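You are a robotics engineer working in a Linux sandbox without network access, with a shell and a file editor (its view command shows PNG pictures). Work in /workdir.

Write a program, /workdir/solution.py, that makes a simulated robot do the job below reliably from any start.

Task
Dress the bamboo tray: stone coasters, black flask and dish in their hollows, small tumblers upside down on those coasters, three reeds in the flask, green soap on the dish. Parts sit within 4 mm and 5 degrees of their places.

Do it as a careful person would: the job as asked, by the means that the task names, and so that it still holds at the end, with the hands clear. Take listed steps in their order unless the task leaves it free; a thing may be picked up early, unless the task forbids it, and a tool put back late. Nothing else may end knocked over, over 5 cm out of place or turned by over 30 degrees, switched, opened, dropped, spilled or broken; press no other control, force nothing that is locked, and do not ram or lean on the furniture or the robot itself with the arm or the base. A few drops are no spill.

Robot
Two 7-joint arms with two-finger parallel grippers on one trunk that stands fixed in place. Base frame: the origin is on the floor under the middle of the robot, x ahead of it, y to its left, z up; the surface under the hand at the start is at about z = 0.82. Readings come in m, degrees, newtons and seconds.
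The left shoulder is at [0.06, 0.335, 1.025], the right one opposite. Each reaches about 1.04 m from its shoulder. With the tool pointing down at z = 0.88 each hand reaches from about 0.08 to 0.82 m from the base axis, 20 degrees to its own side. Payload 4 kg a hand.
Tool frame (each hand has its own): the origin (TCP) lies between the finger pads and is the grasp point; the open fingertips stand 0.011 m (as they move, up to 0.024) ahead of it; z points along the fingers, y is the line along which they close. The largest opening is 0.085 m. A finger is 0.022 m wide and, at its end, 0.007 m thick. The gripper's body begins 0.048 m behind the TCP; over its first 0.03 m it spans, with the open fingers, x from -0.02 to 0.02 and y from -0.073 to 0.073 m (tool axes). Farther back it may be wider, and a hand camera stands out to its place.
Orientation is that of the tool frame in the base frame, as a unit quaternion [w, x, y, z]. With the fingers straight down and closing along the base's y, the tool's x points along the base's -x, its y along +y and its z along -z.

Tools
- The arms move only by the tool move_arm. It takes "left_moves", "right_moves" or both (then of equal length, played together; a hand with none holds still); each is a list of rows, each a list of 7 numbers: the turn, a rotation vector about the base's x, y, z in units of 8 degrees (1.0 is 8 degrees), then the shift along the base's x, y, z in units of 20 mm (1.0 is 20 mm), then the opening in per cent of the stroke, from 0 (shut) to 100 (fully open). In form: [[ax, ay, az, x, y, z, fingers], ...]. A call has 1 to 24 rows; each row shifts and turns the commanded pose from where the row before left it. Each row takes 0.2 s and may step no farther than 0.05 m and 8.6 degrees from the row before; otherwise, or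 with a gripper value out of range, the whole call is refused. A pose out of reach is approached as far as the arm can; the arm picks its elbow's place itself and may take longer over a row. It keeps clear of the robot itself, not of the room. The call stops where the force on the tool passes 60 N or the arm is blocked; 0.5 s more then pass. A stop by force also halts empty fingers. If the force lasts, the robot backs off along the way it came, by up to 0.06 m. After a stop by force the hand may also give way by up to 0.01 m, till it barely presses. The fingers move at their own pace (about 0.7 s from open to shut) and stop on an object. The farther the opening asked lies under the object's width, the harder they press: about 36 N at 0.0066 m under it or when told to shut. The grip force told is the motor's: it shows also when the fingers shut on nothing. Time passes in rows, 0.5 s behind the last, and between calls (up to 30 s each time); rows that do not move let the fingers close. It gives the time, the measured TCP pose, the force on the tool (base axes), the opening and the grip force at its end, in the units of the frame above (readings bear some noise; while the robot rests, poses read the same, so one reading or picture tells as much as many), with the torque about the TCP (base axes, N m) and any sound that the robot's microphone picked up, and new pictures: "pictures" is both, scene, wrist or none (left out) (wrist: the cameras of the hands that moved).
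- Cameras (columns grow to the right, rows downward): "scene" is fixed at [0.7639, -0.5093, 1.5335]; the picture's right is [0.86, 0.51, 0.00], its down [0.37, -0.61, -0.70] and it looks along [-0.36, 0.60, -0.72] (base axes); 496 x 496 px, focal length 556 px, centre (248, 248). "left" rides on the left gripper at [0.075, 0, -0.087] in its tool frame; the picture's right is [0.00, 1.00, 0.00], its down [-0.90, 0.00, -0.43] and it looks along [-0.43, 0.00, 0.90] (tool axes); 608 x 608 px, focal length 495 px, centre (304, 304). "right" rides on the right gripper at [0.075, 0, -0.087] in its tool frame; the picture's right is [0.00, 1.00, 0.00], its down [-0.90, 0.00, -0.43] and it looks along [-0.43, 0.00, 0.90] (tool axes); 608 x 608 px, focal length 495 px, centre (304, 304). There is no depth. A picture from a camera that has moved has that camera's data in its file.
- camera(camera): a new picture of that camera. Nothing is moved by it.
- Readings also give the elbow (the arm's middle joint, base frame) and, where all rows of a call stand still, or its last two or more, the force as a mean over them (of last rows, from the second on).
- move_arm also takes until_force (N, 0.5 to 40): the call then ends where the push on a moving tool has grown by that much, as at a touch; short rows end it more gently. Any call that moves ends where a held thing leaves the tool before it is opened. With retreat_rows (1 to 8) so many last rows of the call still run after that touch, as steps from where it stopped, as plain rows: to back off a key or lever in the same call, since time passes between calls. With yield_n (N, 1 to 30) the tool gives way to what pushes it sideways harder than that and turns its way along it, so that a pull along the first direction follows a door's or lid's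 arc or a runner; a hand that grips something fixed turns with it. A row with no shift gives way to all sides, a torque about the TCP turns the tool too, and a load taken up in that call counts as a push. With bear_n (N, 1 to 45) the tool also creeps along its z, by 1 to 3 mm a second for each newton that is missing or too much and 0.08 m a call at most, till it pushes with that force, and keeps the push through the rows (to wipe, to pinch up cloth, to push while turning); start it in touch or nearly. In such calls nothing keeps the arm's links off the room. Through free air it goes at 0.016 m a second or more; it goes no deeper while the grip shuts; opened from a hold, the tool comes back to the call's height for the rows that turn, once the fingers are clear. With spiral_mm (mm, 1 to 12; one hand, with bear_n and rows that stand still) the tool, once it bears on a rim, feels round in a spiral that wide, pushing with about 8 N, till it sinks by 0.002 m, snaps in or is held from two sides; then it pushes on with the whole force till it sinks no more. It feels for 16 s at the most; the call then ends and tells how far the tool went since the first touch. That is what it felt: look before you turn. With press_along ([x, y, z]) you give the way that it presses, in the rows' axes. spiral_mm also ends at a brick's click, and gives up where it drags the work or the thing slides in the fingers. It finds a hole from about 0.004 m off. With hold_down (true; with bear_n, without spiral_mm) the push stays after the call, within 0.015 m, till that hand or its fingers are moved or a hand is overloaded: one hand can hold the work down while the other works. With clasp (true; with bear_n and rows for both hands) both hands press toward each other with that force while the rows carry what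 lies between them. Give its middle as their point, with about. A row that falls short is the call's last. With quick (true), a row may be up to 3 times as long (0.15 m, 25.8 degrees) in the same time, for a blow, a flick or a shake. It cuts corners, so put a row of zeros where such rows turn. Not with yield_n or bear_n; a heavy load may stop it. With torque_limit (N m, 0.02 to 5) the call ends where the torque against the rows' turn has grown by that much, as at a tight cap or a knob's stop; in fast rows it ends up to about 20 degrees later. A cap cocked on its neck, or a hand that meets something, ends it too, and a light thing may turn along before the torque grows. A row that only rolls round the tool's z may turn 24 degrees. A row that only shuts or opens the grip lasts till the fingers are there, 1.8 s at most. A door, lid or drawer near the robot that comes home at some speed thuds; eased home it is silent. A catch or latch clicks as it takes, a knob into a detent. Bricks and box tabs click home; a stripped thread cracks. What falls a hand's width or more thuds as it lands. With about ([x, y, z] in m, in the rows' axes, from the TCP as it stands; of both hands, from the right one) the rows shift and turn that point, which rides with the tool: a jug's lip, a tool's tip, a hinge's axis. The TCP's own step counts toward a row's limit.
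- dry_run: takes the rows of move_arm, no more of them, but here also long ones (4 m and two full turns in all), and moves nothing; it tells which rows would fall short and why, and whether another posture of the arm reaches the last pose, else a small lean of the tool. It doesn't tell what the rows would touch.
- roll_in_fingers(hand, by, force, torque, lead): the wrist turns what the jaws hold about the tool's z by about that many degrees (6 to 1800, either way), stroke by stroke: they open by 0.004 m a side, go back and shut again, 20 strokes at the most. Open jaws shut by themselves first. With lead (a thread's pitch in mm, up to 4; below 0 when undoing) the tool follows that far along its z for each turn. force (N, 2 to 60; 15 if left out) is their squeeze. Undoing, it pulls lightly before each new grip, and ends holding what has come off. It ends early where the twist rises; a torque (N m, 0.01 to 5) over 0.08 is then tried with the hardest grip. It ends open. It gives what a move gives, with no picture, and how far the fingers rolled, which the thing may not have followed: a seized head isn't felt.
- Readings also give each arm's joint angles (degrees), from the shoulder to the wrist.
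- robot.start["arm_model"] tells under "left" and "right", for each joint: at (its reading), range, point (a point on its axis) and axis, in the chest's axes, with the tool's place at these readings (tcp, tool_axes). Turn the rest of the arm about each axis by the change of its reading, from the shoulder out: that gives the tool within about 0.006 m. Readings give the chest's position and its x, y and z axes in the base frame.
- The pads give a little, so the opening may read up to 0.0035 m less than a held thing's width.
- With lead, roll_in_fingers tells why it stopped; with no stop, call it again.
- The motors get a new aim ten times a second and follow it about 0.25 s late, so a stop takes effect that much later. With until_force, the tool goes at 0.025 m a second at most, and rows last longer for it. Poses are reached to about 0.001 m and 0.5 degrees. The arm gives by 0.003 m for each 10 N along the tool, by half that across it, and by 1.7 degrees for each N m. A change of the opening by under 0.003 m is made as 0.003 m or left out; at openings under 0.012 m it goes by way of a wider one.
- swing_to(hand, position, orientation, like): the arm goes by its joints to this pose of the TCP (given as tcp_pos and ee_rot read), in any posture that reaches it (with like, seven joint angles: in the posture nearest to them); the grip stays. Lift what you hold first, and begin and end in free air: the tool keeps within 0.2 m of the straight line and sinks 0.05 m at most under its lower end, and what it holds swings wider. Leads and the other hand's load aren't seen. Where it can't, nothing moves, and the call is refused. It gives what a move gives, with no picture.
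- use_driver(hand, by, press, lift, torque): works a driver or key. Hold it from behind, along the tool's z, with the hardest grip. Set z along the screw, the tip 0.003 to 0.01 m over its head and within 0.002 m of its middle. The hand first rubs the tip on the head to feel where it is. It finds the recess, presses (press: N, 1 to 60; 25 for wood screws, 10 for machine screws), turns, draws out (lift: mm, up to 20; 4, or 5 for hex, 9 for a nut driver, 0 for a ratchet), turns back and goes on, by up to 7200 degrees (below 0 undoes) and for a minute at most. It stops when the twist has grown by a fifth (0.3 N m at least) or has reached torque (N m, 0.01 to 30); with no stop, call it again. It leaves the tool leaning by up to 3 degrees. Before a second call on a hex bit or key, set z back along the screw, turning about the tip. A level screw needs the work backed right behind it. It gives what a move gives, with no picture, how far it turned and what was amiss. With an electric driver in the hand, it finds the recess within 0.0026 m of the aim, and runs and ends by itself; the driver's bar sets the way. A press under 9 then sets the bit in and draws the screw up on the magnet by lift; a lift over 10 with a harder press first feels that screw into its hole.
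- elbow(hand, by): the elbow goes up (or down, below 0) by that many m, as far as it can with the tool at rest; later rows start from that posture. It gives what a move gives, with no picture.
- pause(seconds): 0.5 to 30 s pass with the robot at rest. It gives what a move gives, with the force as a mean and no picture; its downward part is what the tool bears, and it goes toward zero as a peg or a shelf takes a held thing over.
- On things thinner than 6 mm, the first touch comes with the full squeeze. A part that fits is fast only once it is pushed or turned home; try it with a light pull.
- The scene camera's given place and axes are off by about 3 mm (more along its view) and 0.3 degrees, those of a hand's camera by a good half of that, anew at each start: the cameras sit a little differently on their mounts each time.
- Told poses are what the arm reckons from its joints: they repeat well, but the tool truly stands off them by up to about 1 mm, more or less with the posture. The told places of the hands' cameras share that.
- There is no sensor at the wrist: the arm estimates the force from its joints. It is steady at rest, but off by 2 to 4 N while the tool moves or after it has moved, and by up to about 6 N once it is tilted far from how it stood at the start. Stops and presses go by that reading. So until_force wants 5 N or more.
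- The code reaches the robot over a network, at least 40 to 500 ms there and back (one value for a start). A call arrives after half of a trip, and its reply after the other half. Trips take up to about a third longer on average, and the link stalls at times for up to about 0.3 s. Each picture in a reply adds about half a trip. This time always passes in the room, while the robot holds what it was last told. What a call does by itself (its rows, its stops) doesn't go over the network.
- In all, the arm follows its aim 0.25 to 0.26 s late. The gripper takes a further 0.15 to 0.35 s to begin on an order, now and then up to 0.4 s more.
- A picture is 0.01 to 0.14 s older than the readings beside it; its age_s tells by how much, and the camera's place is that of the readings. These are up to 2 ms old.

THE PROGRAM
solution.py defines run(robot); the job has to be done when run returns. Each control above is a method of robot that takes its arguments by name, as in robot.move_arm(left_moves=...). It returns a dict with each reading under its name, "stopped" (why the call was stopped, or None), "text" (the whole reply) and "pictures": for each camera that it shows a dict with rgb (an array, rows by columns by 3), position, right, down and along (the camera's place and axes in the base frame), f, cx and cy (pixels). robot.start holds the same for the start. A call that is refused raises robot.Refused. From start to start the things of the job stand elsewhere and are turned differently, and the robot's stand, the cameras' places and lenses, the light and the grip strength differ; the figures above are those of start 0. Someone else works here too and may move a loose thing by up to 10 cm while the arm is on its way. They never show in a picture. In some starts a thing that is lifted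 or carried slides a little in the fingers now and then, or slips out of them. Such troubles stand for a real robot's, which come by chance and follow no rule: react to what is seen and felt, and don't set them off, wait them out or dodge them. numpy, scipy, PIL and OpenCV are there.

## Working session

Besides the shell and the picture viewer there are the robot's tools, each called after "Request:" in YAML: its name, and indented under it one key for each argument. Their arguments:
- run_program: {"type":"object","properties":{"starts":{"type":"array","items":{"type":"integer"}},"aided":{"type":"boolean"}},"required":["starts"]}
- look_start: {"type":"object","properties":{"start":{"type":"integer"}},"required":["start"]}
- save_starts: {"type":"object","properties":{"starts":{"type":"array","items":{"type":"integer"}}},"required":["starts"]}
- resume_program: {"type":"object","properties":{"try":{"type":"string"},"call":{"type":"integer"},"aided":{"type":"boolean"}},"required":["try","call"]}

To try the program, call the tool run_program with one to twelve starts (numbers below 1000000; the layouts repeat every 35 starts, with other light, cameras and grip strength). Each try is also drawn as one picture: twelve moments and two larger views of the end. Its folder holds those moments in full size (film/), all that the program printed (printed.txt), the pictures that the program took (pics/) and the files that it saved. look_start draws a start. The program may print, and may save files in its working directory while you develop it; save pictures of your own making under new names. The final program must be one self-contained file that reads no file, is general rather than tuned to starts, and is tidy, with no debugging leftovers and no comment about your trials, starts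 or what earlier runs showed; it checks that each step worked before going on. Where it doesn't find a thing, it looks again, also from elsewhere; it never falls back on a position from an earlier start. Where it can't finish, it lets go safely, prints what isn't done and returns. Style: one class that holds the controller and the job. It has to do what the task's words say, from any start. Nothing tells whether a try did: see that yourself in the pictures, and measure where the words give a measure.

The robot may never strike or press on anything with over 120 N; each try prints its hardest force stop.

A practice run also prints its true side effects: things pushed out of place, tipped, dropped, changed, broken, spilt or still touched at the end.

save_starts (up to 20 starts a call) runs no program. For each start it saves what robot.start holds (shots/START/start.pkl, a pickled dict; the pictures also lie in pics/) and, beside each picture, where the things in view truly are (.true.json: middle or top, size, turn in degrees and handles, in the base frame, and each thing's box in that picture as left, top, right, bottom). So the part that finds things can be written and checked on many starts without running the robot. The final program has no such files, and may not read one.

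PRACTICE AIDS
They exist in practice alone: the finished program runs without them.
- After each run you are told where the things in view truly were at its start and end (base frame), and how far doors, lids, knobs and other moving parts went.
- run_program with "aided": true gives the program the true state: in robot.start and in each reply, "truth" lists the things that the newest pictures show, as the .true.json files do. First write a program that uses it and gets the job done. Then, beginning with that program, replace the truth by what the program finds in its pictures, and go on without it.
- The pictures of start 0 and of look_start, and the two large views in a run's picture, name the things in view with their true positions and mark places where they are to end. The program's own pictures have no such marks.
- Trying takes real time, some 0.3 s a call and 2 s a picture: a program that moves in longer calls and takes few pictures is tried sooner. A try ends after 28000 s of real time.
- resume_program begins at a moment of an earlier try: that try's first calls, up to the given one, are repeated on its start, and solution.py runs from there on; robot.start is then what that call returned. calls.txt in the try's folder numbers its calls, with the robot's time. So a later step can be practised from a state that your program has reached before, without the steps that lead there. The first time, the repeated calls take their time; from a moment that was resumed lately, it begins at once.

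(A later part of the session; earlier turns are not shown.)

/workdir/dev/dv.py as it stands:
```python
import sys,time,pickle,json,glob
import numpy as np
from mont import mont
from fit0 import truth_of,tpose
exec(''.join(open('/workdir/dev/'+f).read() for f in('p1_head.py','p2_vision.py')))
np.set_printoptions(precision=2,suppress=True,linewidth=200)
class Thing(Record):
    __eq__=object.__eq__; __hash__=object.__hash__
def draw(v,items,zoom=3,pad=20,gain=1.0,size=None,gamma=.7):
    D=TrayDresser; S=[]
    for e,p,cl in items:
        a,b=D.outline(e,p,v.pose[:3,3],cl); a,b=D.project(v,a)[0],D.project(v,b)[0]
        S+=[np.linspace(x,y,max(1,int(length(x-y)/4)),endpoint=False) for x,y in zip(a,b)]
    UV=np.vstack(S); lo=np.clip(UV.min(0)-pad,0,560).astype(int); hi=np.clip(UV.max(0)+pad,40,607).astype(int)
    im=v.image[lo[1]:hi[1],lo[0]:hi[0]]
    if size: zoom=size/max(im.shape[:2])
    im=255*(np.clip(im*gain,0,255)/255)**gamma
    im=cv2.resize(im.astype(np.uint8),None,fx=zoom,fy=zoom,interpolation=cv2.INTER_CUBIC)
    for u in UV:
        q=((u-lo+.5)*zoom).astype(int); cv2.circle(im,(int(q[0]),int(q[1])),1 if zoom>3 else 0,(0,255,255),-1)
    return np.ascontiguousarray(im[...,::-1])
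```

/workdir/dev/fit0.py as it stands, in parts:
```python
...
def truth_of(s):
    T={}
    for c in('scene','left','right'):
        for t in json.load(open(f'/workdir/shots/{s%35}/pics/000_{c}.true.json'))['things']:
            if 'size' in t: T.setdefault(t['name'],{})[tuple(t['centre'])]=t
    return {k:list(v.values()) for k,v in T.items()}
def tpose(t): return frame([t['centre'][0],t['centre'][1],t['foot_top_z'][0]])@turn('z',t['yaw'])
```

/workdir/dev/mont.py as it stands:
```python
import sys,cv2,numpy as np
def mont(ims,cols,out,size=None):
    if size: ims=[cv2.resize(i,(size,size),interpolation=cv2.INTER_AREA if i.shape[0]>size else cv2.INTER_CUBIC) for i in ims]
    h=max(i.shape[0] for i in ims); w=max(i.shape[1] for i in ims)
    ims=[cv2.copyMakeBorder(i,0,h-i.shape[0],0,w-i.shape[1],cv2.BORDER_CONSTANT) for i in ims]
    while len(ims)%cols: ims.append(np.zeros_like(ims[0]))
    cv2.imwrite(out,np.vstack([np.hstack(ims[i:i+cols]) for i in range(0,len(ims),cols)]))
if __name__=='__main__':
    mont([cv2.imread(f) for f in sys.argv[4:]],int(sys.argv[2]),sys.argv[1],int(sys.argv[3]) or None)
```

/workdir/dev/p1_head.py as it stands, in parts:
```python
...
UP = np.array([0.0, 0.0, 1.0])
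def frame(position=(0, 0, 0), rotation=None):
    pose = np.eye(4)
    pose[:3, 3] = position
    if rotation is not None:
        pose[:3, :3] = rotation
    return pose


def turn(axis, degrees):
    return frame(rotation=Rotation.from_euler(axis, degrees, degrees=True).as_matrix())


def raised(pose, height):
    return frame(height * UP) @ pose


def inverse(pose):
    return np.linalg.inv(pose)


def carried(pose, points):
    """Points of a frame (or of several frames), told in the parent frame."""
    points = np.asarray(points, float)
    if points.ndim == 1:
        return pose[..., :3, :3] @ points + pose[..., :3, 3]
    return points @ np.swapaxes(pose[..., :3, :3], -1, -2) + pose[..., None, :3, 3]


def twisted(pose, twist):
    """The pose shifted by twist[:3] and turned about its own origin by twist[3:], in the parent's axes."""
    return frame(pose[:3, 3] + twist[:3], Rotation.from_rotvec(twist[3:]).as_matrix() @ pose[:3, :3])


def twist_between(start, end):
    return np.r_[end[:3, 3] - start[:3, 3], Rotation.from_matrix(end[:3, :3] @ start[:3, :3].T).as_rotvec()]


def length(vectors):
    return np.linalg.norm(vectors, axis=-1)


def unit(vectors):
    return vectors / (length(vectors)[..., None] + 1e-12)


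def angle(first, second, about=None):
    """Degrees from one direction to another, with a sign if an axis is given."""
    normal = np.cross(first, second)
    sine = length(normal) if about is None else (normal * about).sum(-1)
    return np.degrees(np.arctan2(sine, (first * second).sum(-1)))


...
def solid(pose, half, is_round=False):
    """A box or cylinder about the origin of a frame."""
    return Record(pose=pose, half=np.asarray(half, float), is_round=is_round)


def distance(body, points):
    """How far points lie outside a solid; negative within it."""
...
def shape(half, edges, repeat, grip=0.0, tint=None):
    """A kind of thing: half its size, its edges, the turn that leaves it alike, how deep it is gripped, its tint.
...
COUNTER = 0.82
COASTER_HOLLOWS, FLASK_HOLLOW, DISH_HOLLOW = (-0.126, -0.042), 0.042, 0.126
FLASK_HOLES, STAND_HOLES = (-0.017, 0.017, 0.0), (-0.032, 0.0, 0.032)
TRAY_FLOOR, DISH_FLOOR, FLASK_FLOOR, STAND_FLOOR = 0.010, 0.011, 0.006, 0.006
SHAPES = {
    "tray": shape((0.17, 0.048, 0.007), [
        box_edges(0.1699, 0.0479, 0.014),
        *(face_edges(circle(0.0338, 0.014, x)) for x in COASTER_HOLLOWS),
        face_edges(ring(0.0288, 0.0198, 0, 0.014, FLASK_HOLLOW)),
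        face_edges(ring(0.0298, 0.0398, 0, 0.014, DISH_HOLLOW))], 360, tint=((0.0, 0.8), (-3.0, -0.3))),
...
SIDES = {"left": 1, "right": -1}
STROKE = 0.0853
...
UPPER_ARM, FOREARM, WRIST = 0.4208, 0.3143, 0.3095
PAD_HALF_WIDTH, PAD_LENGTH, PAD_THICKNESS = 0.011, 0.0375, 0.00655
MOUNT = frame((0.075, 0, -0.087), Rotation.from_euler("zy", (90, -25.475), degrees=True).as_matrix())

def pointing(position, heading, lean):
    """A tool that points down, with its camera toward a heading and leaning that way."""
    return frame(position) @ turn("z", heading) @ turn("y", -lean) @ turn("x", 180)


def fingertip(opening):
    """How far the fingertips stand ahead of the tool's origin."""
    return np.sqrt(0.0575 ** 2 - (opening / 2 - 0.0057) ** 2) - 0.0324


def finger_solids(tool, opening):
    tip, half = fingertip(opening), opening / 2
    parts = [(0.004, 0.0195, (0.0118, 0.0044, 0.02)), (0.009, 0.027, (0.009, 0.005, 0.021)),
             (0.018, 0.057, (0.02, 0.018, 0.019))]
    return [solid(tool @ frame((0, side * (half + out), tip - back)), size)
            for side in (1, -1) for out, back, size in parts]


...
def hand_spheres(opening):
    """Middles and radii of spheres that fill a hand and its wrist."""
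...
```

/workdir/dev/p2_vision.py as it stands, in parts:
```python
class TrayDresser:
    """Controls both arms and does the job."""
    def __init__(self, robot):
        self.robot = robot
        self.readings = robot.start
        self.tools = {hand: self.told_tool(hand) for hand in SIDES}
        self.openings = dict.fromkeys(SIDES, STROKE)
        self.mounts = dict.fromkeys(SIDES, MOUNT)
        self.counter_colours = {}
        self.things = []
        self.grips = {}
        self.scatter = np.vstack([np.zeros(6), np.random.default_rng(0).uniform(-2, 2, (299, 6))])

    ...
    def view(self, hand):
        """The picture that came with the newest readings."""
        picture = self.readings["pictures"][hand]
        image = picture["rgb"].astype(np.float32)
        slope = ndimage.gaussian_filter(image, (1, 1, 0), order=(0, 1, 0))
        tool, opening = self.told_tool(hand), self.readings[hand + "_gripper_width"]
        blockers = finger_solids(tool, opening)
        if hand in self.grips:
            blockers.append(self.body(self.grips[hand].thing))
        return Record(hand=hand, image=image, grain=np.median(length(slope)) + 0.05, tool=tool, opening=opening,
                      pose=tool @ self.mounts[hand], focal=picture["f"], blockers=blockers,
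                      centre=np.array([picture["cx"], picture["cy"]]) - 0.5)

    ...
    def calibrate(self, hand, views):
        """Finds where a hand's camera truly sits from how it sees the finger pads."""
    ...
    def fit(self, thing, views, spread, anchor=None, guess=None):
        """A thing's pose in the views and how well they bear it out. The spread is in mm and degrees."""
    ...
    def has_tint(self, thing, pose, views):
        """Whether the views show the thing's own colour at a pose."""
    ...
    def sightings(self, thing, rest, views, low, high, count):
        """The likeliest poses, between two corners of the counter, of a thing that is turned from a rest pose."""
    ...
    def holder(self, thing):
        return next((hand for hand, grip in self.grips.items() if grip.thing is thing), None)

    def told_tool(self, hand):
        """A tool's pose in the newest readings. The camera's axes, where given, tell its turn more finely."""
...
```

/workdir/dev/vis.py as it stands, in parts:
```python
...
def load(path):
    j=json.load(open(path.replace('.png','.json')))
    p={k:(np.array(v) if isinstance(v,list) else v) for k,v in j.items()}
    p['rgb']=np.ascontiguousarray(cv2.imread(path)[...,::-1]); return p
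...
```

```bash
cd /workdir/dev; cat > p3_motion.py <<'EOF'

    def known(self, kind=None):
        return [thing for thing in self.things if thing.is_known and kind in (None, thing.kind)]

    def relocate(self, thing, pose):
        """Notes a thing's new pose; what it bears goes with it."""
        change = pose @ inverse(thing.pose)
        thing.pose = pose
        for other in self.things:
            if other.base is thing:
                self.relocate(other, change @ other.pose)

    def bases(self, thing):
        """The thing and all that it stands on."""
        return [] if thing is None else [thing] + self.bases(thing.base)

    # ------------------------------------------------------------ moving

    def note(self, reply):
        self.readings = reply
        self.tools = {hand: self.told_tool(hand) for hand in SIDES}
        for hand, grip in self.grips.items():
            grip.thing.pose = self.tools[hand] @ grip.pose

    def play(self, hand, rows, **options):
        """Sends rows of turn and shift with the hand's opening; tells whether all of them ran."""
        fingers = float(np.clip(100 * self.openings[hand] / STROKE, 0, 100))
        for first in range(0, len(rows), 24):
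            moves = [[*map(float, row), fingers] for row in rows[first:first + 24]]
            self.note(self.robot.move_arm(**{hand + "_moves": moves}, **options))
            if self.readings["stopped"]:
                return False
        return True

    def move(self, hand, *poses, pace=0.03, **options):
        """Moves a tool straight through poses at a pace per row; tells whether it got there."""
        rows = []
        for start, end in zip((self.tools[hand], *poses), poses):
            twist = twist_between(start, end)
            count = 1 + int(max(length(twist[:3]) / pace, np.degrees(length(twist[3:])) / 7))
            rows += [np.r_[np.degrees(twist[3:]) / 8, twist[:3] / 0.02] / count] * count
        if not self.play(hand, rows + [np.zeros(6)], **options):
            return False
        miss = twist_between(self.tools[hand], poses[-1])
        return length(miss[:3]) < 0.004 and np.degrees(length(miss[3:])) < 2

    def feel(self, hand, pose, pace=0.0015):
        """Moves a tool slowly and stops at a touch; tells whether the way was free."""
        return self.move(hand, pose, pace=pace, until_force=6)

    def set_fingers(self, hand, opening):
        self.openings[hand] = opening
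        self.play(hand, [np.zeros(6)] * 5)

    def holds(self, hand):
        """Whether the fingers stand on something as wide as the thing in the hand."""
        width = self.readings[hand + "_gripper_width"]
        return hand in self.grips and max(self.openings[hand], 0) + 0.002 < width < self.grips[hand].width + 0.004

    def look(self, hand):
        self.play(hand, [np.zeros(6)], pictures="wrist")
        return self.view(hand)

    def travel(self, hand, goal):
        """Takes a tool to a pose by a clear way; tells whether it got there."""
        route = self.route(hand, goal)
        return route is not None and self.move(hand, *route)

    def swing(self, hand, goal):
        """Takes an empty hand to a pose high up by its joints, into the posture that the plans reckon with."""
        joints = np.multiply(self.posture(hand, goal)[:7], (-1, 1, 1, 1, SIDES[hand], 1, SIDES[hand]))
        quaternion = np.roll(Rotation.from_matrix(goal[:3, :3]).as_quat(), 1)
        self.note(self.robot.swing_to(hand=hand, position=goal[:3, 3].tolist(), orientation=quaternion.tolist(),
                                      like=joints.tolist()))

    def park(self, hand):
        """Takes an empty hand out of the other's way."""
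        goal = pointing((0.4, 0.66 * SIDES[hand], 1.18), 45 * SIDES[hand], 15)
        return length(self.tools[hand][:3, 3] - goal[:3, 3]) < 0.02 or self.travel(hand, goal)

    # ------------------------------------------------------------ planning

    @staticmethod
    def posture(hand, tools):
        """The joint angles for tool poses with the elbow straight up, then the wrist's span and its level part."""
        forward = tools[..., :3, 2]
        wrist = tools[..., :3, 3] - WRIST * forward - (0.06, 0.335 * SIDES[hand], 1.025)
        span, hinge = length(wrist)[..., None], unit(np.cross(UP, wrist))
        foot = (UPPER_ARM ** 2 - FOREARM ** 2 + span ** 2) / (2 * span)
        elbow = foot * unit(wrist) + np.sqrt(np.maximum(UPPER_ARM ** 2 - foot ** 2, 0)) * np.cross(unit(wrist), hinge)
        forearm = unit(wrist - elbow)
        bend = unit(np.cross(forearm, forward))
        heading = np.degrees(np.arctan2(wrist[..., 1], wrist[..., 0]))
        return np.stack([heading, angle(UP, elbow, hinge), 0 * heading, angle(elbow, forearm),
                         angle(hinge, bend, forearm), angle(forearm, forward),
                         angle(bend, -tools[..., :3, 1], forward), span[..., 0], length(wrist[..., :2])], -1)

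    def strain(self, hand, tools):
        """How awkward tool poses are for an arm; infinite where they are out of reach."""
        values, (least, low, high, most) = self.posture(hand, tools), POSTURE_BOUNDS.T
        excess = np.maximum(np.maximum((low - values) / (low - least), (values - high) / (most - high)), 0)
        return np.where(excess < 1, excess ** 2, np.inf).sum(-1)

    def crowding(self, points, radii, margin, extra=(), skipped=(), beneath=()):
        """How close sets of spheres come to things; infinite where they touch one."""
        def gaps(body):
            return (distance(body, points) - radii).min(-1)

        cost = sum(np.clip(1 - gaps(zone) / 0.01, 0, 3) for zone in self.unseen_zones)
        cost = np.where((points[..., 2] - radii).min(-1) < COUNTER + 0.0008, np.inf, cost)
        for body, is_beneath in [*((body, False) for body in extra),
                                 *((self.body(thing, margin=0.0015 * (thing.kind == "reed")), thing in beneath)
                                   for thing in self.known() if thing not in skipped and not self.holder(thing))]:
            gap = gaps(body)
            cost = np.where(gap < 0.0008, np.inf, cost + (not is_beneath) * 6 * np.exp(-np.abs(gap) / margin))
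        return cost

    def hand_solids(self, hand, tool=None):
        tool = self.tools[hand] if tool is None else tool
        return finger_solids(tool, self.readings[hand + "_gripper_width"]) + [
            solid(tool @ frame((0, 0, -0.21)), (0.048, 0.048, 0.15), True),
            solid(tool @ frame((0.065, 0, -0.125)), (0.04, 0.05, 0.045))]

    def route(self, hand, goal):
        """The corners of a short way to a pose that is in reach and clear of things, or None."""
        start, other = self.tools[hand], self.other(hand)
        spheres = hand_spheres(max(self.readings[hand + "_gripper_width"], self.openings[hand]))
        if hand in self.grips:
            grip = self.grips[hand]
            half, radius = grip.thing.shape.half, min(*grip.thing.shape.half, 0.012)
            filling = list(product(*(np.linspace(radius - size, size - radius, int(size / radius + 0.9)) for size in half)))
            filling = carried(grip.pose, np.add(filling, half[2] * UP))
            spheres = np.vstack([spheres, np.c_[filling, np.full(len(filling), radius)]])
        aside = unit(np.cross(UP, goal[:3, 3] - start[:3, 3]))
        options = []
        for rise, fall, detour in product(*[np.arange(0, 0.22, 0.04)] * 2, (0, 0.1, -0.1, 0.2, -0.2)):
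            first, last = raised(start, rise), raised(goal, fall)
            middle = twisted(first, twist_between(first, last) / 2 + np.r_[detour * aside, 0, 0, 0])
            corners = np.array([start, first, middle, last, goal])
            options.append((length(np.diff(corners[:, :3, 3], axis=0)).sum(), corners))
        best, least = None, np.inf
        for way, corners in sorted(options, key=lambda option: option[0]):
            if way > least:
                break
            tools = np.array([twisted(first, twist_between(first, last) * part)
                              for first, last in zip(corners[1:3], corners[2:4]) for part in np.linspace(0, 1, 16)])
            cost = way + 0.05 * self.strain(hand, tools).max()
            if cost < least:
                cost += 0.3 * self.crowding(carried(tools, spheres[:, :3]), spheres[:, 3], 0.01,
                                            self.hand_solids(other)).max()
            if cost < least:
                best, least = corners, cost
        return None if best is None else [end for start, end in zip(best, best[1:]) if not np.allclose(start, end)] or [goal]

    @staticmethod
    def other(hand):
        return "right" if hand == "left" else "left"

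    @staticmethod
    def stance(thing, pose):
        """A frame in the middle of a thing whose z is most nearly up, and the half sizes along its axes."""
        axes, half = pose[:3, :3], thing.shape.half
        upward = int(np.argmax(np.abs(axes[2])))
        order = np.roll([0, 1, 2], 2 - upward)
        up, along = axes[:, upward] * np.sign(axes[2, upward]), axes[:, order[0]]
        if thing.shape.is_round and upward != 2:
            along, order = axes[:, 2], [2, 0, 1]
            up = unit(UP - along * along[2])
        return frame(carried(pose, half[2] * UP), np.c_[along, np.cross(up, along), up]), half[order]

    def grasps(self, thing, pose):
        """Ways to take a thing from above, each with the thing's pose and the pads' middle in the tool's frame."""
        stance, half = self.stance(thing, pose)
        is_standing = abs(pose[2, 2]) > 0.7
        depth = thing.shape.grip if is_standing else min(2 * half[2] - 0.0015, half[2] + 0.011, 0.036)
        ways = product(range(0, 360, 15), [0]) if thing.shape.is_round and is_standing else product(
            range(0, 360, 90), (0, 0.25, -0.25, 0.5, -0.5, 0.75, -0.75))
        grasps = []
        for (heading, shift), lean in product(ways, LEANS):
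            along, width = 2 * half[:2][::1 if heading % 180 == 0 else -1]
            if width < 0.078:
                tool = pointing((0, 0, 0), 0, lean)
                pad = carried(tool, PAD + (0, 0, fingertip(width)))
                touch = pad[pad[:, 2] < pad[:, 2].min() + depth].mean(0)
                offset = frame((shift * along / 2 - touch[0], 0, half[2] - depth - pad[:, 2].min()))
                grasps.append(Record(thing=thing, width=width, pivot=touch @ tool[:3, :3], cost=3 * shift ** 2,
                                     pose=inverse(stance @ turn("z", heading) @ offset @ tool) @ pose))
        return grasps

    def cruise(self, thing, pose):
        """How far above a pose a thing, or the hand that comes for it, is clear of all that is low."""
        stance, half = self.stance(thing, pose)
        return max(CRUISE - (stance[2, 3] - half[2]), 0.02)

    def difficulty(self, hand, grasps, poses, gap, rise, beneath):
        """For each grasp and each pose of its thing, how awkward and how tight it is with the fingers ajar."""
        tools = np.array(poses) @ inverse(np.array([grasp.pose for grasp in grasps]))[:, None]
        lean = np.degrees(np.arctan2(tools[..., 2, 0], -tools[..., 2, 2]))
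        cost = self.strain(hand, tools) + self.strain(hand, raised(tools, rise)) + ((lean - 20) / 30) ** 2
        cost[(np.abs(tools[..., 2, 1]) > 0.25) | (np.abs(lean - 25) > 55)] = np.inf
        widths = np.array([grasp.width for grasp in grasps])
        for width in set(widths):
            spheres = hand_spheres(min(width + gap, STROKE))
            chosen = np.isfinite(cost) & (widths == width)[:, None]
            if chosen.any():
                cost[chosen] += self.crowding(carried(tools[chosen], spheres[:, :3]), spheres[:, 3], 0.004,
                                              skipped=[grasps[0].thing], beneath=beneath)
        return cost

    def take_costs(self, hand, thing, grasps):
        rise = max(CRUISE - self.stance(thing, thing.pose)[0][2, 3], self.cruise(thing, thing.pose))
        costs = self.difficulty(hand, grasps, [thing.pose], TAKE_GAP, rise, self.bases(thing.base))[:, 0]
        return costs + [grasp.cost for grasp in grasps]

    def put_costs(self, hand, grasps, seat):
        """For each grasp, the cost of the best way to put its thing on a seat, and the thing's spin there."""
        thing = grasps[0].thing
        spins = np.arange(0, 360, max(thing.shape.repeat, 15))
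        poses = [raised(self.seat_pose(seat, spin), seat.slack) for spin in spins]
        costs = self.difficulty(hand, grasps, poses, PUT_GAP, self.cruise(thing, poses[0]), self.bases(seat.base))
        return costs.min(1), spins[costs.argmin(1)]

    @staticmethod
    def seat_pose(seat, spin=0):
        return (np.eye(4) if seat.base is None else seat.base.pose) @ seat.pose @ turn("z", spin)

    def plan_carry(self, thing, seat):
        """The best way for one hand to take a thing and put it on a seat."""
        grasps, plans = self.grasps(thing, thing.pose), []
        for hand in SIDES:
            costs = self.take_costs(hand, thing, grasps)
            usable = [grasp for grasp, cost in zip(grasps, costs) if cost < np.inf]
            if usable:
                costs = costs[costs < np.inf] + self.put_costs(hand, usable, seat)[0]
                plans.append(Record(cost=costs.min(), hand=hand, grasp=usable[costs.argmin()], seat=seat, regrasp=None))
        return plans

    def plan_pass(self, thing, seat):
        """The best way for one hand to take a thing and turn it, and for the other to take it over and seat it."""
        grasps, regrasps, plans = self.grasps(thing, thing.pose), self.grasps(thing, self.seat_pose(seat)), []
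        for hand in SIDES:
            taker, takes = self.other(hand), self.take_costs(hand, thing, grasps)
            grasp = grasps[takes.argmin()]
            puts = self.put_costs(taker, regrasps, seat)[0] + [regrasp.cost for regrasp in regrasps]
            meetings = np.array([frame((x, y, z)) @ turn("z", yaw) @ turn("x", -90 * SIDES[hand]) @ pointing((0, 0, 0), 0, 20)
                                 for x, y, z, yaw in product((0.48, 0.54), (-0.06, 0, 0.06), (1.09, 1.13), (-15, 0, 15))])
            tools = (meetings @ grasp.pose)[:, None] @ inverse(np.array([regrasp.pose for regrasp in regrasps]))
            costs = self.strain(hand, meetings)[:, None] + self.strain(taker, tools) + puts + takes.min()
            costs += 4 * (1 - np.abs(tools[..., 2, 1]))
            meeting, index = np.unravel_index(costs.argmin(), costs.shape)
            plans.append(Record(cost=costs.min(), hand=hand, grasp=grasp, seat=seat,
                                meeting=meetings[meeting], regrasp=regrasps[index]))
        return plans

    def plan(self, thing, seat):
        """The best next move for a thing on its way to a seat, or None."""
        is_over = thing.pose[:3, 2] @ self.seat_pose(seat)[:3, 2] < -0.7
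        plans = (self.plan_pass if is_over else self.plan_carry)(thing, seat)
        return min((plan for plan in plans if plan.cost < np.inf), key=lambda plan: plan.cost, default=None)
EOF
cat > p4_job.py <<'EOF'

    # ------------------------------------------------------------ finding things

    def survey(self):
        """Looks over the counter with both hands and finds everything on it."""
        views = [self.view(hand) for hand in SIDES]
        for hand, side in SIDES.items():
            stations = [pointing((x, side * y, 1.16), 0, 28) for x, y in ((0.44, 0.13), (0.6, 0.13), (0.6, 0.39), (0.44, 0.39))]
            if hand == "left":
                self.swing("right", pointing((0.44, -0.39, 1.16), 0, 28))
            self.swing(hand, stations[0])
            for station in stations:
                self.move(hand, station)
                views.append(self.look(hand))
            self.calibrate(hand, [view for view in views if view.hand == hand])
        for kind in ("tray", "stand", "coaster", "coaster", "flask", "dish", "soap", "tumbler", "tumbler"):
            thing = Record(name=len(self.things), kind=kind, shape=SHAPES[kind], pose=np.eye(4), base=None, seat=None, is_known=False)
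            self.things.append(thing)
            self.search(thing, views, (0.3, -0.65), (0.95, 0.65))
        tray, stand = self.things[:2]
        for x in STAND_HOLES:
            self.things.append(Record(name=len(self.things), kind="reed", shape=SHAPES["reed"], pose=stand.pose @ frame((x, 0, STAND_FLOOR)),
                                      base=stand, seat=None, is_known=stand.is_known))
        x, y = tray.pose[:2, 3]
        self.unseen_zones = [solid(frame((x + 0.5 + behind, y, COUNTER)), (0.5, 2, height))
                             for behind, height in ((0.06, 0.08), (0.125, 0.2), (0.2, 1))]

    def search(self, thing, views, low, high):
        """Looks for a thing in the views, between two corners of the counter; tells whether it was found."""
        best, most = None, 0.3
        for guess in self.sightings(thing, frame(COUNTER * UP), views, low, high, 12):
            if all(distance(self.body(other), self.body(thing, guess).pose[:3, 3]) > 0.005 for other in self.known()):
                pose, support = self.fit(thing, views, (2, 2, 0, 0, 0, 2), guess=guess)
                if support > most and self.has_tint(thing, pose, views):
                    best, most = pose, support
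        thing.is_known = best is not None
        if thing.is_known:
            self.relocate(thing, best)
        return thing.is_known

    def track(self, thing, views):
        """Measures a standing thing afresh; tells whether it is about where it was."""
        if thing.kind == "reed" and thing.base:
            self.track(thing.base, views)
            mouth = frame(carried(thing.pose, (2 * thing.base.shape.half[2] - 0.006) * UP))
            pose, support = self.fit(thing, views, (0.4, 0.4, 1, 1.5, 1.5, 0), mouth)
        else:
            pose, support = self.fit(thing, views, (2.5, 2.5, 1, 0, 0, 2))
        if support > 0.3:
            self.relocate(thing, pose)
        return support > 0.3

    def find_again(self, thing, hand):
        """Looks for a thing that has gone from its place."""
        thing.is_known, views = False, []
        x, y = thing.pose[:2, 3]
        self.set_fingers(hand, STROKE)
        for dx, dy in ((-0.1, 0.05), (-0.1, -0.05)):
            if self.travel(hand, pointing((x + dx, y + dy, 1.1), 0, 28)):
                views.append(self.look(hand))
        return self.search(thing, views, (x - 0.2, y - 0.2), (x + 0.2, y + 0.2))

    def check_grip(self, hand, view):
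        """Measures how the thing sits in a hand."""
        grip = self.grips[hand]
        pose, support = self.fit(grip.thing, [view], (2.5, 0.5, 2.5, 0.6, 4, 0.6), view.tool @ frame(grip.pivot))
        if support > 0.3:
            grip.pose, grip.thing.pose = inverse(view.tool) @ pose, pose

    # ------------------------------------------------------------ handling things

    def pick(self, hand, grasp):
        """Takes a thing and lifts it; tells whether it is in the hand."""
        thing = grasp.thing
        stance, half = self.stance(thing, thing.pose)
        planned, top = thing.pose, stance[2, 3] + half[2]
        low = top + 0.008 - carried(thing.pose @ inverse(grasp.pose), PAD + (0, 0, fingertip(grasp.width)))[:, 2].min()
        self.openings[hand] = min(grasp.width + TAKE_GAP, STROKE)
        if not self.park(self.other(hand)):
            return False
        for step, rise in ((self.travel, low + max(CRUISE - top, 0.03)), (self.move, low)):
            if not step(hand, raised(thing.pose @ inverse(grasp.pose), rise)):
                return False
            if not self.track(thing, [self.look(hand)]) or length((thing.pose - planned)[:3, 3]) > 0.008:
                self.move(hand, raised(self.tools[hand], 0.08))
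                self.find_again(thing.base if thing.kind == "reed" else thing, hand)
                return False
        tool = thing.pose @ inverse(grasp.pose)
        if self.move(hand, raised(tool, low)) and self.feel(hand, tool, 0.004):
            self.close(hand, grasp)
        if hand in self.grips:
            thing.base = None
        self.move(hand, raised(self.tools[hand], self.cruise(thing, thing.pose)), pace=0.015)
        return self.still_holds(hand)

    def close(self, hand, grasp):
        """Shuts a hand on a thing, and opens it again if it finds something else or nothing."""
        self.set_fingers(hand, grasp.width - SQUEEZE)
        self.grips[hand] = Record(**vars(grasp))
        if not self.holds(hand):
            self.release(hand)

    def release(self, hand):
        self.set_fingers(hand, min(self.grips.pop(hand).width + PUT_GAP, STROKE))

    def still_holds(self, hand):
        """Whether a hand has its thing; one that has slipped out is looked for."""
        if hand in self.grips and not self.holds(hand):
            self.find_again(self.grips.pop(hand).thing, hand)
        return hand in self.grips

    def pass_over(self, giver, plan):
        """Turns the thing on its side and gives it to the other hand; tells whether that one has it."""
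        taker, thing, regrasp = self.other(giver), plan.grasp.thing, plan.regrasp
        if not self.travel(giver, plan.meeting):
            return False
        self.check_grip(giver, self.look(giver))
        self.openings[taker] = min(regrasp.width + TAKE_GAP + 0.006, STROKE)

        def before(gap):
            return frame(gap * outward) @ thing.pose @ inverse(regrasp.pose)

        outward = (thing.pose @ inverse(self.seat_pose(plan.seat)))[:3, 2]
        for step, gap in ((self.travel, 0.09), (self.move, 0.035)):
            if not (step(taker, before(gap)) and self.holds(giver)):
                return False
            view = self.look(taker)
            view.blockers += self.hand_solids(giver)
            pose, support = self.fit(thing, [view], (2, 2, 2, 1.5, 1.5, 1.5), frame(self.body(thing).pose[:3, 3]))
            if support > 0.3:
                self.grips[giver].pose, thing.pose = inverse(self.tools[giver]) @ pose, pose
        if self.move(taker, before(0.035)) and self.feel(taker, before(0), 0.004):
            self.close(taker, regrasp)
        leaver, way = (giver, -outward) if taker in self.grips else (taker, outward)
        if leaver == giver:
            self.release(giver)
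        self.move(leaver, frame(0.08 * way) @ self.tools[leaver])
        return self.park(leaver) and self.still_holds(taker)

    def put(self, hand, seat):
        """Sets the thing in a hand on a seat and lets go; tells whether it did."""
        grip = self.grips[hand]
        thing = grip.thing
        spin = self.put_costs(hand, [grip], seat)[1][0]

        def above(rise):
            return raised(self.seat_pose(seat, spin), rise) @ inverse(grip.pose)

        high, low = self.cruise(thing, self.seat_pose(seat)), seat.depth + 0.008
        stations = [(self.travel, lambda: above(high)), (self.move, lambda: above(low))]
        if thing.kind == "reed":
            stations.insert(0, (self.travel, lambda: frame((-0.04, 0, 0)) @ above(high)))
        views = []
        for step, station in stations:
            if not (step(hand, station()) and self.holds(hand)):
                return False
            views.append(self.look(hand))
            self.check_grip(hand, views[-1])
            for base in self.bases(seat.base)[::-1]:
                self.track(base, views[-1:] if base.base is None else views)
        self.move(hand, above(low))
        self.feel(hand, above(seat.slack - 0.003))
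        short = thing.pose[2, 3] - self.seat_pose(seat)[2, 3]
        self.release(hand)
        thing.pose, thing.base = self.seat_pose(seat, spin), seat.base
        self.move(hand, raised(self.tools[hand], 0.07), pace=0.015)
        view = self.look(hand)
        self.track(thing, [view])
        return True

    # ------------------------------------------------------------ the job

    def fill(self, kind, base, pose, depth=0.0, slack=0.0):
        """Brings the nearest spare thing of a kind to a seat on a base, and gives that thing."""
        seat = Record(base=base, pose=pose, depth=depth, slack=slack)
        thing = min((thing for thing in self.known(kind) if thing.seat is None),
                    key=lambda thing: length((thing.pose - self.seat_pose(seat))[:3, 3]))
        thing.seat = seat
        for _ in range(5):
            plan = self.plan(thing, seat)
            if plan is None:
                raise RuntimeError("no plan")
            if not self.pick(plan.hand, plan.grasp):
                if not thing.is_known:
                    raise RuntimeError("lost")
                continue
            if plan.regrasp:
                self.pass_over(plan.hand, plan)
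            hand = self.holder(thing)
            if hand and self.put(hand, plan.seat):
                return thing
            if hand and self.still_holds(hand):
                raise RuntimeError("stuck")
            if not thing.is_known:
                raise RuntimeError("lost")
        raise RuntimeError("gave up")

    def dress(self):
        self.survey()
        tray = self.things[0]
        depth = 0.014 - TRAY_FLOOR
        coasters = [self.fill("coaster", tray, frame((x, 0, TRAY_FLOOR)), depth) for x in COASTER_HOLLOWS]
        flask = self.fill("flask", tray, frame((FLASK_HOLLOW, 0, TRAY_FLOOR)), depth)
        dish = self.fill("dish", tray, frame((DISH_HOLLOW, 0, TRAY_FLOOR)), depth)
        for coaster in coasters:
            self.fill("tumbler", coaster, frame((0, 0, 0.011 + 0.078)) @ turn("x", 180))
        for x in FLASK_HOLES:
            self.fill("reed", flask, frame((x, 0, FLASK_FLOOR)), 0.07 - FLASK_FLOOR, 0.02)
        self.fill("soap", dish, frame((0, 0, DISH_FLOOR)), 0.015 - DISH_FLOOR)
        for hand in SIDES:
            self.park(hand)


def run(robot):
    TrayDresser(robot).dress()
EOF
python - <<'EOF'
s=open('p1_head.py').read()
s=s.replace('''PAD_HALF_WIDTH, PAD_LENGTH, PAD_THICKNESS = 0.011, 0.0375, 0.00655
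''','''PAD_HALF_WIDTH, PAD_LENGTH = 0.011, 0.0375
PAD = np.array(list(product(np.linspace(-1, 1, 23) * PAD_HALF_WIDTH, [0], np.linspace(-PAD_LENGTH, 0, 38))))
LEANS = (-25, -15, 0, 10, 18, 25, 32, 40, 50, 60, 70)
TAKE_GAP, PUT_GAP, SQUEEZE = 0.016, 0.008, 0.012
CRUISE = 0.92
# The least, the range of ease and the most: of each joint, of the wrist's span and of its level part.
POSTURE_BOUNDS = np.array([
    (-100, -60, 60, 100), (-35, -5, 80, 100), (-2, -1, 1, 2), (0, 10, 115, 138), (-140, -60, 60, 140),
    (15, 35, 95, 112), (-160, -60, 60, 160), (0.2, 0.3, 0.67, 0.724), (0.15, 0.25, 0.7, 0.8)])
''')
open('p1_head.py','w').write(s)
s=open('p2_vision.py').read()
s=s.replace("        self.things = []\n","        self.things = []\n        self.unseen_zones = []\n")
open('p2_vision.py','w').write(s)
s=open('dv.py').read()
s=s.replace("('p1_head.py','p2_vision.py')","('p1_head.py','p2_vision.py','p3_motion.py','p4_job.py')")
open('dv.py','w').write(s)
EOF
cat > t6.py <<'EOF'
# offline planning over all layouts with true poses
from dv import *
N={'tray':'bamboo tray','stand':'reed stand','coaster':'stone coaster','flask':'scent flask','dish':'small dish','soap':'soap cake','tumbler':'small tumbler'}
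def world(s):
    st=pickle.load(open(f'/workdir/shots/{s}/start.pkl','rb')); D=TrayDresser(Record(start=st)); T=truth_of(s)
    for k,n in N.items():
        for t in T.get(n,[]): D.things.append(Record(name=len(D.things),kind=k,shape=SHAPES[k],pose=tpose(t),base=None,seat=None,is_known=True))
    tray,stand=D.things[:2]
    for x in STAND_HOLES: D.things.append(Record(name=len(D.things),kind='reed',shape=SHAPES['reed'],pose=stand.pose@frame((x,0,STAND_FLOOR)),base=stand,seat=None,is_known=True))
    x,y=tray.pose[:2,3]
    D.unseen_zones=[solid(frame((x+0.5+b,y,COUNTER)),(0.5,2,h)) for b,h in((0.06,0.08),(0.125,0.2),(0.2,1))]
    return D
def lean(t): return np.degrees(np.arctan2(t[2,0],-t[2,2]))
if __name__=='__main__':
  for s in map(int,sys.argv[1:]):
    D=world(s); out=[]; t0=time.time()
    def fill(kind,base,pose,depth=0,slack=0):
        seat=Record(base=base,pose=pose,depth=depth,slack=slack)
        C=[t for t in D.known(kind) if t.seat is None]
        if not C: out.append(kind[0]+'?'); return base
        th=min(C,key=lambda t:length((t.pose-D.seat_pose(seat))[:3,3])); th.seat=seat
        p=D.plan(th,seat)
        if p is None: out.append(kind[0]+':NONE')
        else:
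            g=p.regrasp or p.grasp
            out.append('%s:%s%.1f/%d%s'%(kind[0],p.hand[0].upper(),p.cost,round(lean(D.seat_pose(seat)@inverse(g.pose))),'*'*(g.cost>0)))
        th.pose=D.seat_pose(seat); th.base=base
        return th
    D.fill=fill; D.survey=lambda:0; D.park=lambda h:0; D.dress()
    print(s,'%.2f'%D.things[0].pose[0,3],' '.join(out),'%.0fs'%(time.time()-t0))
EOF
(python t6.py $(seq 0 17) > /tmp/o1 2>&1 &  python t6.py $(seq 18 34) > /tmp/o2 2>&1; wait); cat /tmp/o1 /tmp/o2
```

```text
0 0.63 c:L0.1/18 c:R0.1/18 f:R0.0/18 d:R2.9/10 t:L0.9/32 t:R0.7/10 r:L0.1/18 r:L0.2/25 r:L0.9/32 s:R0.2/18 4s
1 0.77 c:L3.3/18 c:R1.0/25 f:L2.6/40* d:R9.7/50* t:R0.7/25 t:L0.9/32 r:R0.8/32 r:R0.8/32 r:R1.9/40 s:R0.2/18 1s
2 0.80 c:R1.0/32 c:L2.1/40 f:R1.1/25 d:R2.9/32* t:L0.7/25 t:L1.1/25 r:R0.9/32 r:R1.3/32 r:R2.3/40 s:L0.4/32 1s
3 0.63 c:R0.1/25 c:L0.0/18 f:R0.2/10 d:R3.3/10 t:L0.7/18 t:L0.7/18 r:L0.2/25 r:R0.3/18 r:R0.7/25 s:R0.1/18 4s
4 0.67 c:L8.7/60 c:R0.2/18 f:L0.0/18 d:R2.1/25* t:L0.9/32 t:L0.8/25 r:L0.3/25 r:L0.4/25 r:L1.1/32 s:R0.1/18 2s
5 0.64 c:L0.3/10 c:L0.1/18 f:R0.2/18 d:R4.3/18* t:L0.7/18 t:R0.7/18 r:R0.3/18 r:R0.4/18 r:R0.7/25 s:R0.2/18 4s
6 0.69 c:R0.1/18 c:L0.1/18 f:L0.0/18 d:L2.8/25* t:L0.7/18 t:R0.7/18 r:L0.2/25 r:L0.3/25 r:L1.2/32 s:L0.1/18 3s
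7 0.68 c:L8.3/60 c:R0.2/25 f:R3.8/32* d:L2.0/25* t:R0.7/10 t:R0.7/10 r:L0.1/18 r:L0.2/25 r:L1.1/32 s:L0.3/25 3s
8 0.68 c:L0.0/18 c:L9.3/60 f:L0.0/18 d:L1.8/32* t:R0.7/18 t:R0.7/18 r:R0.2/25 r:R0.4/25 r:R1.0/32 s:R0.1/18 3s
9 0.74 c:L0.0/18 c:L0.1/18 f:R0.4/18 d:R4.4/18 t:R0.7/18 t:R0.8/25 r:R0.5/32 r:R0.4/25 r:R1.7/32 s:R0.1/18 2s
10 0.69 c:L0.0/18 c:L0.2/25 f:R0.2/18 d:R3.0/18 t:L0.7/18 t:L0.7/18 r:R0.2/18 r:R0.3/18 r:R1.1/25 s:R0.2/18 3s
11 0.67 c:L0.0/18 c:R0.1/25 f:L0.0/18 d:R2.9/18 t:R0.7/18 t:R0.7/18 r:L0.1/25 r:L0.2/25 r:L1.0/32 s:R0.1/18 3s
12 0.72 c:R0.0/18 c:L7.3/60 f:R0.4/25 d:L2.3/18* t:L0.7/18 t:R0.7/25 r:L0.3/25 r:L0.1/25 r:L1.4/32 s:L0.1/25 2s
13 0.68 c:L0.0/18 c:L0.0/18 f:R0.0/18 d:R3.4/18 t:R0.7/18 t:L0.7/18 r:R0.2/25 r:R0.2/18 r:R1.1/32 s:R0.1/18 3s
14 0.64 c:R0.2/18 c:R0.1/18 f:R0.0/18 d:R3.3/10 t:R0.7/18 t:L0.7/18 r:R0.2/18 r:R0.3/18 r:R0.7/25 s:R0.4/18 4s
15 0.69 c:L0.1/18 c:L0.1/18 f:R0.0/18 d:R2.9/10 t:L0.9/32 t:R0.7/18 r:R0.3/25 r:R0.4/25 r:R1.1/32 s:R0.1/18 3s
16 0.78 c:L2.4/18 c:R0.5/32 f:R4.3/25* d:R4.4/10* t:R0.9/25 t:L0.9/32 r:R0.6/32 r:R0.6/32 r:R2.0/40 s:R0.3/18 1s
17 0.68 c:L0.1/18 c:L0.1/25 f:R0.0/18 d:R2.5/18 t:R0.7/18 t:R0.7/18 r:L0.1/25 r:L0.2/25 r:R1.0/32 s:R0.1/18 3s
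18 0.69 c:L0.0/18 c:R0.6/10 f:R0.2/18 d:R3.9/10* t:R0.7/18 t:L0.7/18 r:R0.2/18 r:R0.3/18 r:R1.1/32 s:R0.1/18 3s
19 0.67 c:L0.4/10 c:L0.0/18 f:L0.4/18 d:R3.2/10 t:R0.7/18 t:R0.7/18 r:L0.1/25 r:L0.2/25 r:R1.1/32 s:R2.5/25 3s
20 0.79 c:L0.2/18 c:L0.1/25 f:L0.3/25 d:R3.6/18* t:R0.7/25 t:R1.1/32 r:L0.9/32 r:L1.1/32 r:L2.2/40 s:R0.3/25 1s
21 0.73 c:R0.1/25 c:R0.5/18 f:R0.4/18 d:R3.7/18 t:R0.7/25 t:L0.7/25 r:R0.4/25 r:R0.4/25 r:R1.5/32 s:R0.1/18 2s
22 0.74 c:R0.0/18 c:L0.8/32 f:L0.6/18 d:L0.8/25 t:L0.7/18 t:L1.0/25 r:L0.5/32 r:L0.5/25 r:L1.5/32 s:L0.1/18 2s
23 0.68 c:L12.7/60 c:L0.0/18 f:R0.3/25 d:L1.9/32* t:R0.7/18 t:L0.7/25 r:L0.5/25 r:L0.7/25 r:L1.3/32 s:R0.1/18 3s
24 0.69 c:L0.0/18 c:L0.2/18 f:R0.3/10 d:R2.4/18* t:R0.7/18 t:R0.7/25 r:R0.2/25 r:R0.2/18 r:R1.2/32 s:R0.1/18 3s
25 0.69 c:L0.3/10 c:L0.0/18 f:R0.0/18 d:R2.9/10 t:L0.7/25 t:L0.7/18 r:R0.2/18 r:R0.2/18 r:R1.1/32 s:R0.2/18 3s
26 0.69 c:L0.0/18 c:L0.0/18 f:L0.1/25 d:R4.6/18* t:R0.7/18 t:R0.7/18 r:R0.3/25 r:R0.3/25 r:L1.2/32 s:R0.1/18 3s
27 0.73 c:L0.5/10 c:L0.1/18 f:L0.5/18 d:R4.6/32 t:R0.8/18 t:R0.8/25 r:L0.3/25 r:L0.5/32 r:L1.6/32 s:R0.1/25 2s
28 0.79 c:L0.1/25 c:L0.4/32 f:R0.2/25 d:R4.6/10* t:R0.8/25 t:L1.0/32 r:R0.9/32 r:R0.8/32 r:R2.1/40 s:R0.2/25 1s
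29 0.68 c:L0.0/18 c:R0.1/18 f:R0.3/25 d:R3.0/10 t:L0.7/25 t:R0.7/18 r:R0.2/25 r:R0.2/18 r:R1.1/32 s:R0.1/18 3s
30 0.73 c:L0.1/18 c:L0.4/25 f:R0.3/18 d:R4.2/18 t:L0.7/25 t:L0.7/25 r:R0.3/25 r:R0.4/25 r:R1.5/32 s:R0.1/18 2s
31 0.69 c:L0.0/18 c:R0.1/18 f:R0.0/18 d:R3.1/10 t:R0.7/18 t:R0.8/25 r:R0.1/18 r:R0.2/18 r:R1.1/32 s:R0.2/18 3s
32 0.77 c:L0.1/25 c:L0.4/25 f:R5.1/25* d:R5.4/40 t:R0.7/25 t:L0.9/32 r:R0.7/32 r:R0.7/32 r:R1.8/40 s:R0.1/25 1s
33 0.79 c:L0.1/25 c:R0.4/32 f:L1.7/40 d:R5.1/10* t:L1.3/40 t:L1.0/32 r:R0.8/32 r:R0.8/32 r:R2.1/40 s:R0.1/25 1s
34 0.72 c:R0.2/18 c:R1.2/32 f:R0.1/18 d:L1.7/32* t:L1.1/18 t:L0.7/18 r:R0.4/25 r:R0.5/25 r:R1.4/32 s:L0.2/25 2s
```

```bash
cd /workdir/dev; cat > tail.py <<'EOF'


# ================================================================ development logging
import pickle, time, traceback
NAMES = {'tray': 'bamboo tray', 'stand': 'reed stand', 'coaster': 'stone coaster', 'flask': 'scent flask',
         'dish': 'small dish', 'soap': 'soap cake', 'tumbler': 'small tumbler', 'reed': 'thick reed'}
np.set_printoptions(precision=1, suppress=True, linewidth=220)


class Spy:
    def __init__(self, robot, say):
        self.robot, self.start, self.Refused, self.calls, self.say = robot, robot.start, robot.Refused, [], say
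        self.keep('start', {}, robot.start)

    def keep(self, name, args, reply):
        slim = dict(reply)
        slim['pictures'] = {c: {k: v for k, v in p.items() if k != 'rgb'} for c, p in (reply.get('pictures') or {}).items()}
        self.calls.append((name, args, slim))

    def __getattr__(self, name):
        def call(**args):
            reply = getattr(self.robot, name)(**args)
            self.keep(name, args, reply)
            if reply.get('stopped'):
                self.say('   STOP', reply['stopped'][:110], [reply[h + '_force'] for h in SIDES if h + '_moves' in args])
            for line in reply['text'].split('\n'):
                if any(w in line.lower() for w in ('sound', 'thud', 'short', 'heard')) and 'stopped' not in line:
                    self.say('   TEXT', line[:200])
            return reply
        return call


class Logged(TrayDresser):
    fits = []

    def say(self, *a):
        print('%3d %5.1f' % (len(self.robot.calls) - 1, self.readings['time']), *a, file=self.out, flush=True)

    def truth(self, thing, pose):
        c = self.body(thing, pose).pose[:3, 3]
        T = [t for t in self.readings.get('truth') or [] if t['name'] == NAMES[thing.kind] and 'centre' in t]
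        if not T:
            return ''
        t = min(T, key=lambda t: length(c - t['centre']))
        return 'true-err %s tilt %s' % ((c - t['centre']) * 1000, t.get('tilt'))

    def fit(self, thing, views, spread, anchor=None, guess=None):
        pose, support = super().fit(thing, views, spread, anchor, guess)
        start = thing.pose if guess is None else guess
        if guess is None:
            A = frame(start[:3, 3]) if anchor is None else anchor
            d = twist_between(np.eye(4), inverse(A) @ pose @ inverse(start) @ A)
            self.say('   fit', thing.kind + '*' * bool(self.holder(thing)), '%.2f' % support, d[:3] * 1000, np.degrees(d[3:]),
                     'tilt %.1f' % angle(pose[:3, 2], UP), self.truth(thing, pose))
        self.fits.append(dict(kind=thing.kind, name=thing.name, views=[(v.call, v.hand, v.pose, v.blockers) for v in views], spread=spread, anchor=anchor,
                              start=start, pose=pose, support=support, guess=guess is not None, held=self.holder(thing), call=len(self.robot.calls) - 1))
        return pose, support

    def view(self, hand):
        v = super().view(hand)
        v.call = len(self.robot.calls) - 1
        return v

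    def move(self, hand, *poses, **o):
        ok = super().move(hand, *poses, **o)
        miss = twist_between(poses[-1], self.tools[hand])
        q = np.array(self.readings[hand + '_joint angles'])
        if not ok or length(miss[:3]) > 0.0015 or abs(q[2]) > 50:
            self.say('   move', hand, ok, 'miss', miss[:3] * 1000, np.degrees(miss[3:]), 'q', q, 'model', self.posture(hand, poses[-1])[:7])
        return ok

    def set_fingers(self, hand, opening):
        super().set_fingers(hand, opening)
        r = self.readings
        self.say('   fingers', hand, '%.1f ->' % (opening * 1000), r[hand + '_gripper_width'], r[hand + '_finger_force'], r[hand + '_force'])


def traced(name):
    def method(self, *a, **k):
        def short(x):
            if isinstance(x, Record):
                return getattr(x, 'kind', None) or getattr(getattr(x, 'thing', None), 'kind', '')
            return x if isinstance(x, (str, bool, type(None))) else ''
        if name not in ('plan', 'route', 'search'):
            self.say(name, *[short(x) for x in a])
        result = getattr(TrayDresser, name)(self, *a, **k)
        if name == 'plan' and result:
            g = result.grasp; t = g.thing.pose @ inverse(g.pose)
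            self.say('plan', a[0].kind, result.hand, 'cost %.1f' % result.cost, 'w %.0f' % (g.width * 1000), 'at', g.thing.pose[:3, 3] * 1000,
                     'az %.0f lean %.0f' % (np.degrees(np.arctan2(t[1, 0], t[0, 0])), np.degrees(np.arctan2(t[2, 0], -t[2, 2]))), 'pass' * bool(result.regrasp))
        elif name == 'search':
            self.say('search', a[0].kind, result, a[0].pose[:3, 3] * 1000, 'tilt %.0f' % angle(a[0].pose[:3, 2], UP), self.truth(a[0], a[0].pose))
        elif result is None and name in ('plan', 'route') or result is False:
            self.say(name, '->', result)
        return result
    setattr(Logged, name, method)


for _name in ('plan', 'route', 'search', 'pick', 'put', 'pass_over', 'find_again'):
    traced(_name)


def run(robot):
    d = Logged(Spy(robot, lambda *a: d.say(*a)))
    d.out, d.fits = open('dev.log', 'w'), []
    try:
        d.dress()
        d.say('END')
    except Exception:
        d.say(traceback.format_exc())
        print(traceback.format_exc()[-300:])
    pickle.dump(dict(calls=d.robot.calls, fits=[{k: ([(c, h, p, [vars(b) for b in B]) for c, h, p, B in v] if k == 'views' else v)
                                                 for k, v in f.items()} for f in d.fits], mounts=d.mounts), open('log.pkl', 'wb'))
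EOF
cat > mk.sh <<'EOF'
cd /workdir/dev
cat p1_head.py p2_vision.py p3_motion.py p4_job.py > final.py
if [ "$1" = final ]; then cp final.py ../solution.py; else cat final.py tail.py > ../solution.py; fi
python -c "import ast;ast.parse(open('/workdir/solution.py').read())"
EOF
sh mk.sh; df -h /workdir | tail -1; du -sh /workdir/runs
```

```text
/dev/vda        252G  2.4G   79G   3% /
345M	/workdir/runs
```

Request:
run_program:
  starts: [0]
  aided: true

```text
start 0: the program ran to its end; ended at 358 s after 162 calls; force stops 0; side effects: diffuser was pushed out of place; reed was pushed out of place; gt tumbler0 is still touched; picture: runs/009_start0/film.png
truly, at the start (base frame, m): bamboo tray middle [0.633, 0.066, 0.827], turned -91.0 degrees; stone coaster middle [0.436, 0.251, 0.825], turned -154.0 degrees; small tumbler middle [0.558, 0.298, 0.859], turned 80.0 degrees; stone coaster middle [0.515, 0.134, 0.825], turned -101.0 degrees; small tumbler middle [0.394, 0.046, 0.859], turned 103.0 degrees; scent flask middle [0.503, 0.023, 0.855], turned -69.0 degrees; thick reed middle [0.518, -0.083, 0.911], turned -95.0 degrees; thick reed middle [0.515, -0.115, 0.911], turned -95.0 degrees; thick reed middle [0.512, -0.147, 0.911], turned -95.0 degrees; small dish middle [0.422, -0.083, 0.827], turned -81.0 degrees; soap cake middle [0.499, -0.259, 0.828], turned 176.0 degrees; reed stand middle [0.517, -0.117, 0.837], turned -95.0 degrees; hair dryer middle [0.786, 0.345, 0.857], turned -90.0 degrees; paper coaster middle [0.755, 0.022, 0.82], turned -103.0 degrees; reed diffuser middle [0.8, 0.135, 0.862], turned -90.0 degrees; drinking glass middle [0.583, -0.492, 0.864], turned -83.0 degrees
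truly, at the end (base frame, m): bamboo tray middle [0.632, 0.066, 0.827], turned -91.0 degrees; stone coaster middle [0.634, 0.108, 0.836], turned -149.0 degrees; small tumbler middle [0.473, 0.022, 1.088], turned -13.0 degrees; stone coaster middle [0.635, 0.191, 0.836], turned -55.0 degrees; small tumbler middle [0.394, 0.046, 0.859], turned 103.0 degrees; scent flask middle [0.632, 0.023, 0.867], turned -91.0 degrees; thick reed middle [0.518, -0.083, 0.911], turned -95.0 degrees; thick reed middle [0.515, -0.115, 0.911], turned -95.0 degrees; thick reed middle [0.512, -0.147, 0.911], turned -95.0 degrees; small dish middle [0.632, -0.061, 0.838], turned -91.0 degrees; soap cake middle [0.499, -0.259, 0.828], turned 176.0 degrees; spent reed middle [0.63, 0.101, 0.94], turned 81.0 degrees; reed diffuser middle [0.624, 0.113, 0.884], turned -63.0 degrees; reed stand middle [0.517, -0.117, 0.837], turned -95.0 degrees; paper coaster middle [0.755, 0.022, 0.82], turned -103.0 degrees; drinking glass middle [0.583, -0.492, 0.864], turned -83.0 degrees
truly, parts that move: hair dryer switch slides from 0 (shut) to 16 (open) mm: -0 at the start, -0 to -0 on the way, -0 at the end; bamboo box drawer slides from 0 (shut) to 150 (open) mm: 0 at the start, 0 to 0 on the way, 0 at the end
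~~^^
  File "solution.py", line 952, in dress
    self.fill("tumbler", coaster, frame((0, 0, 0.011 + 0.078)) @ turn("x", 180))
    ~~~~~~~~~^^^^^^^^^^^^^^^^^^^^^^^^^^^^^^^^^^^^^^^^^^^^^^^^^^^^^^^^^^^^^^^^^^^
  File "solution.py", line 939, in fill
    raise RuntimeError("stuck")
RuntimeError: stuck
```

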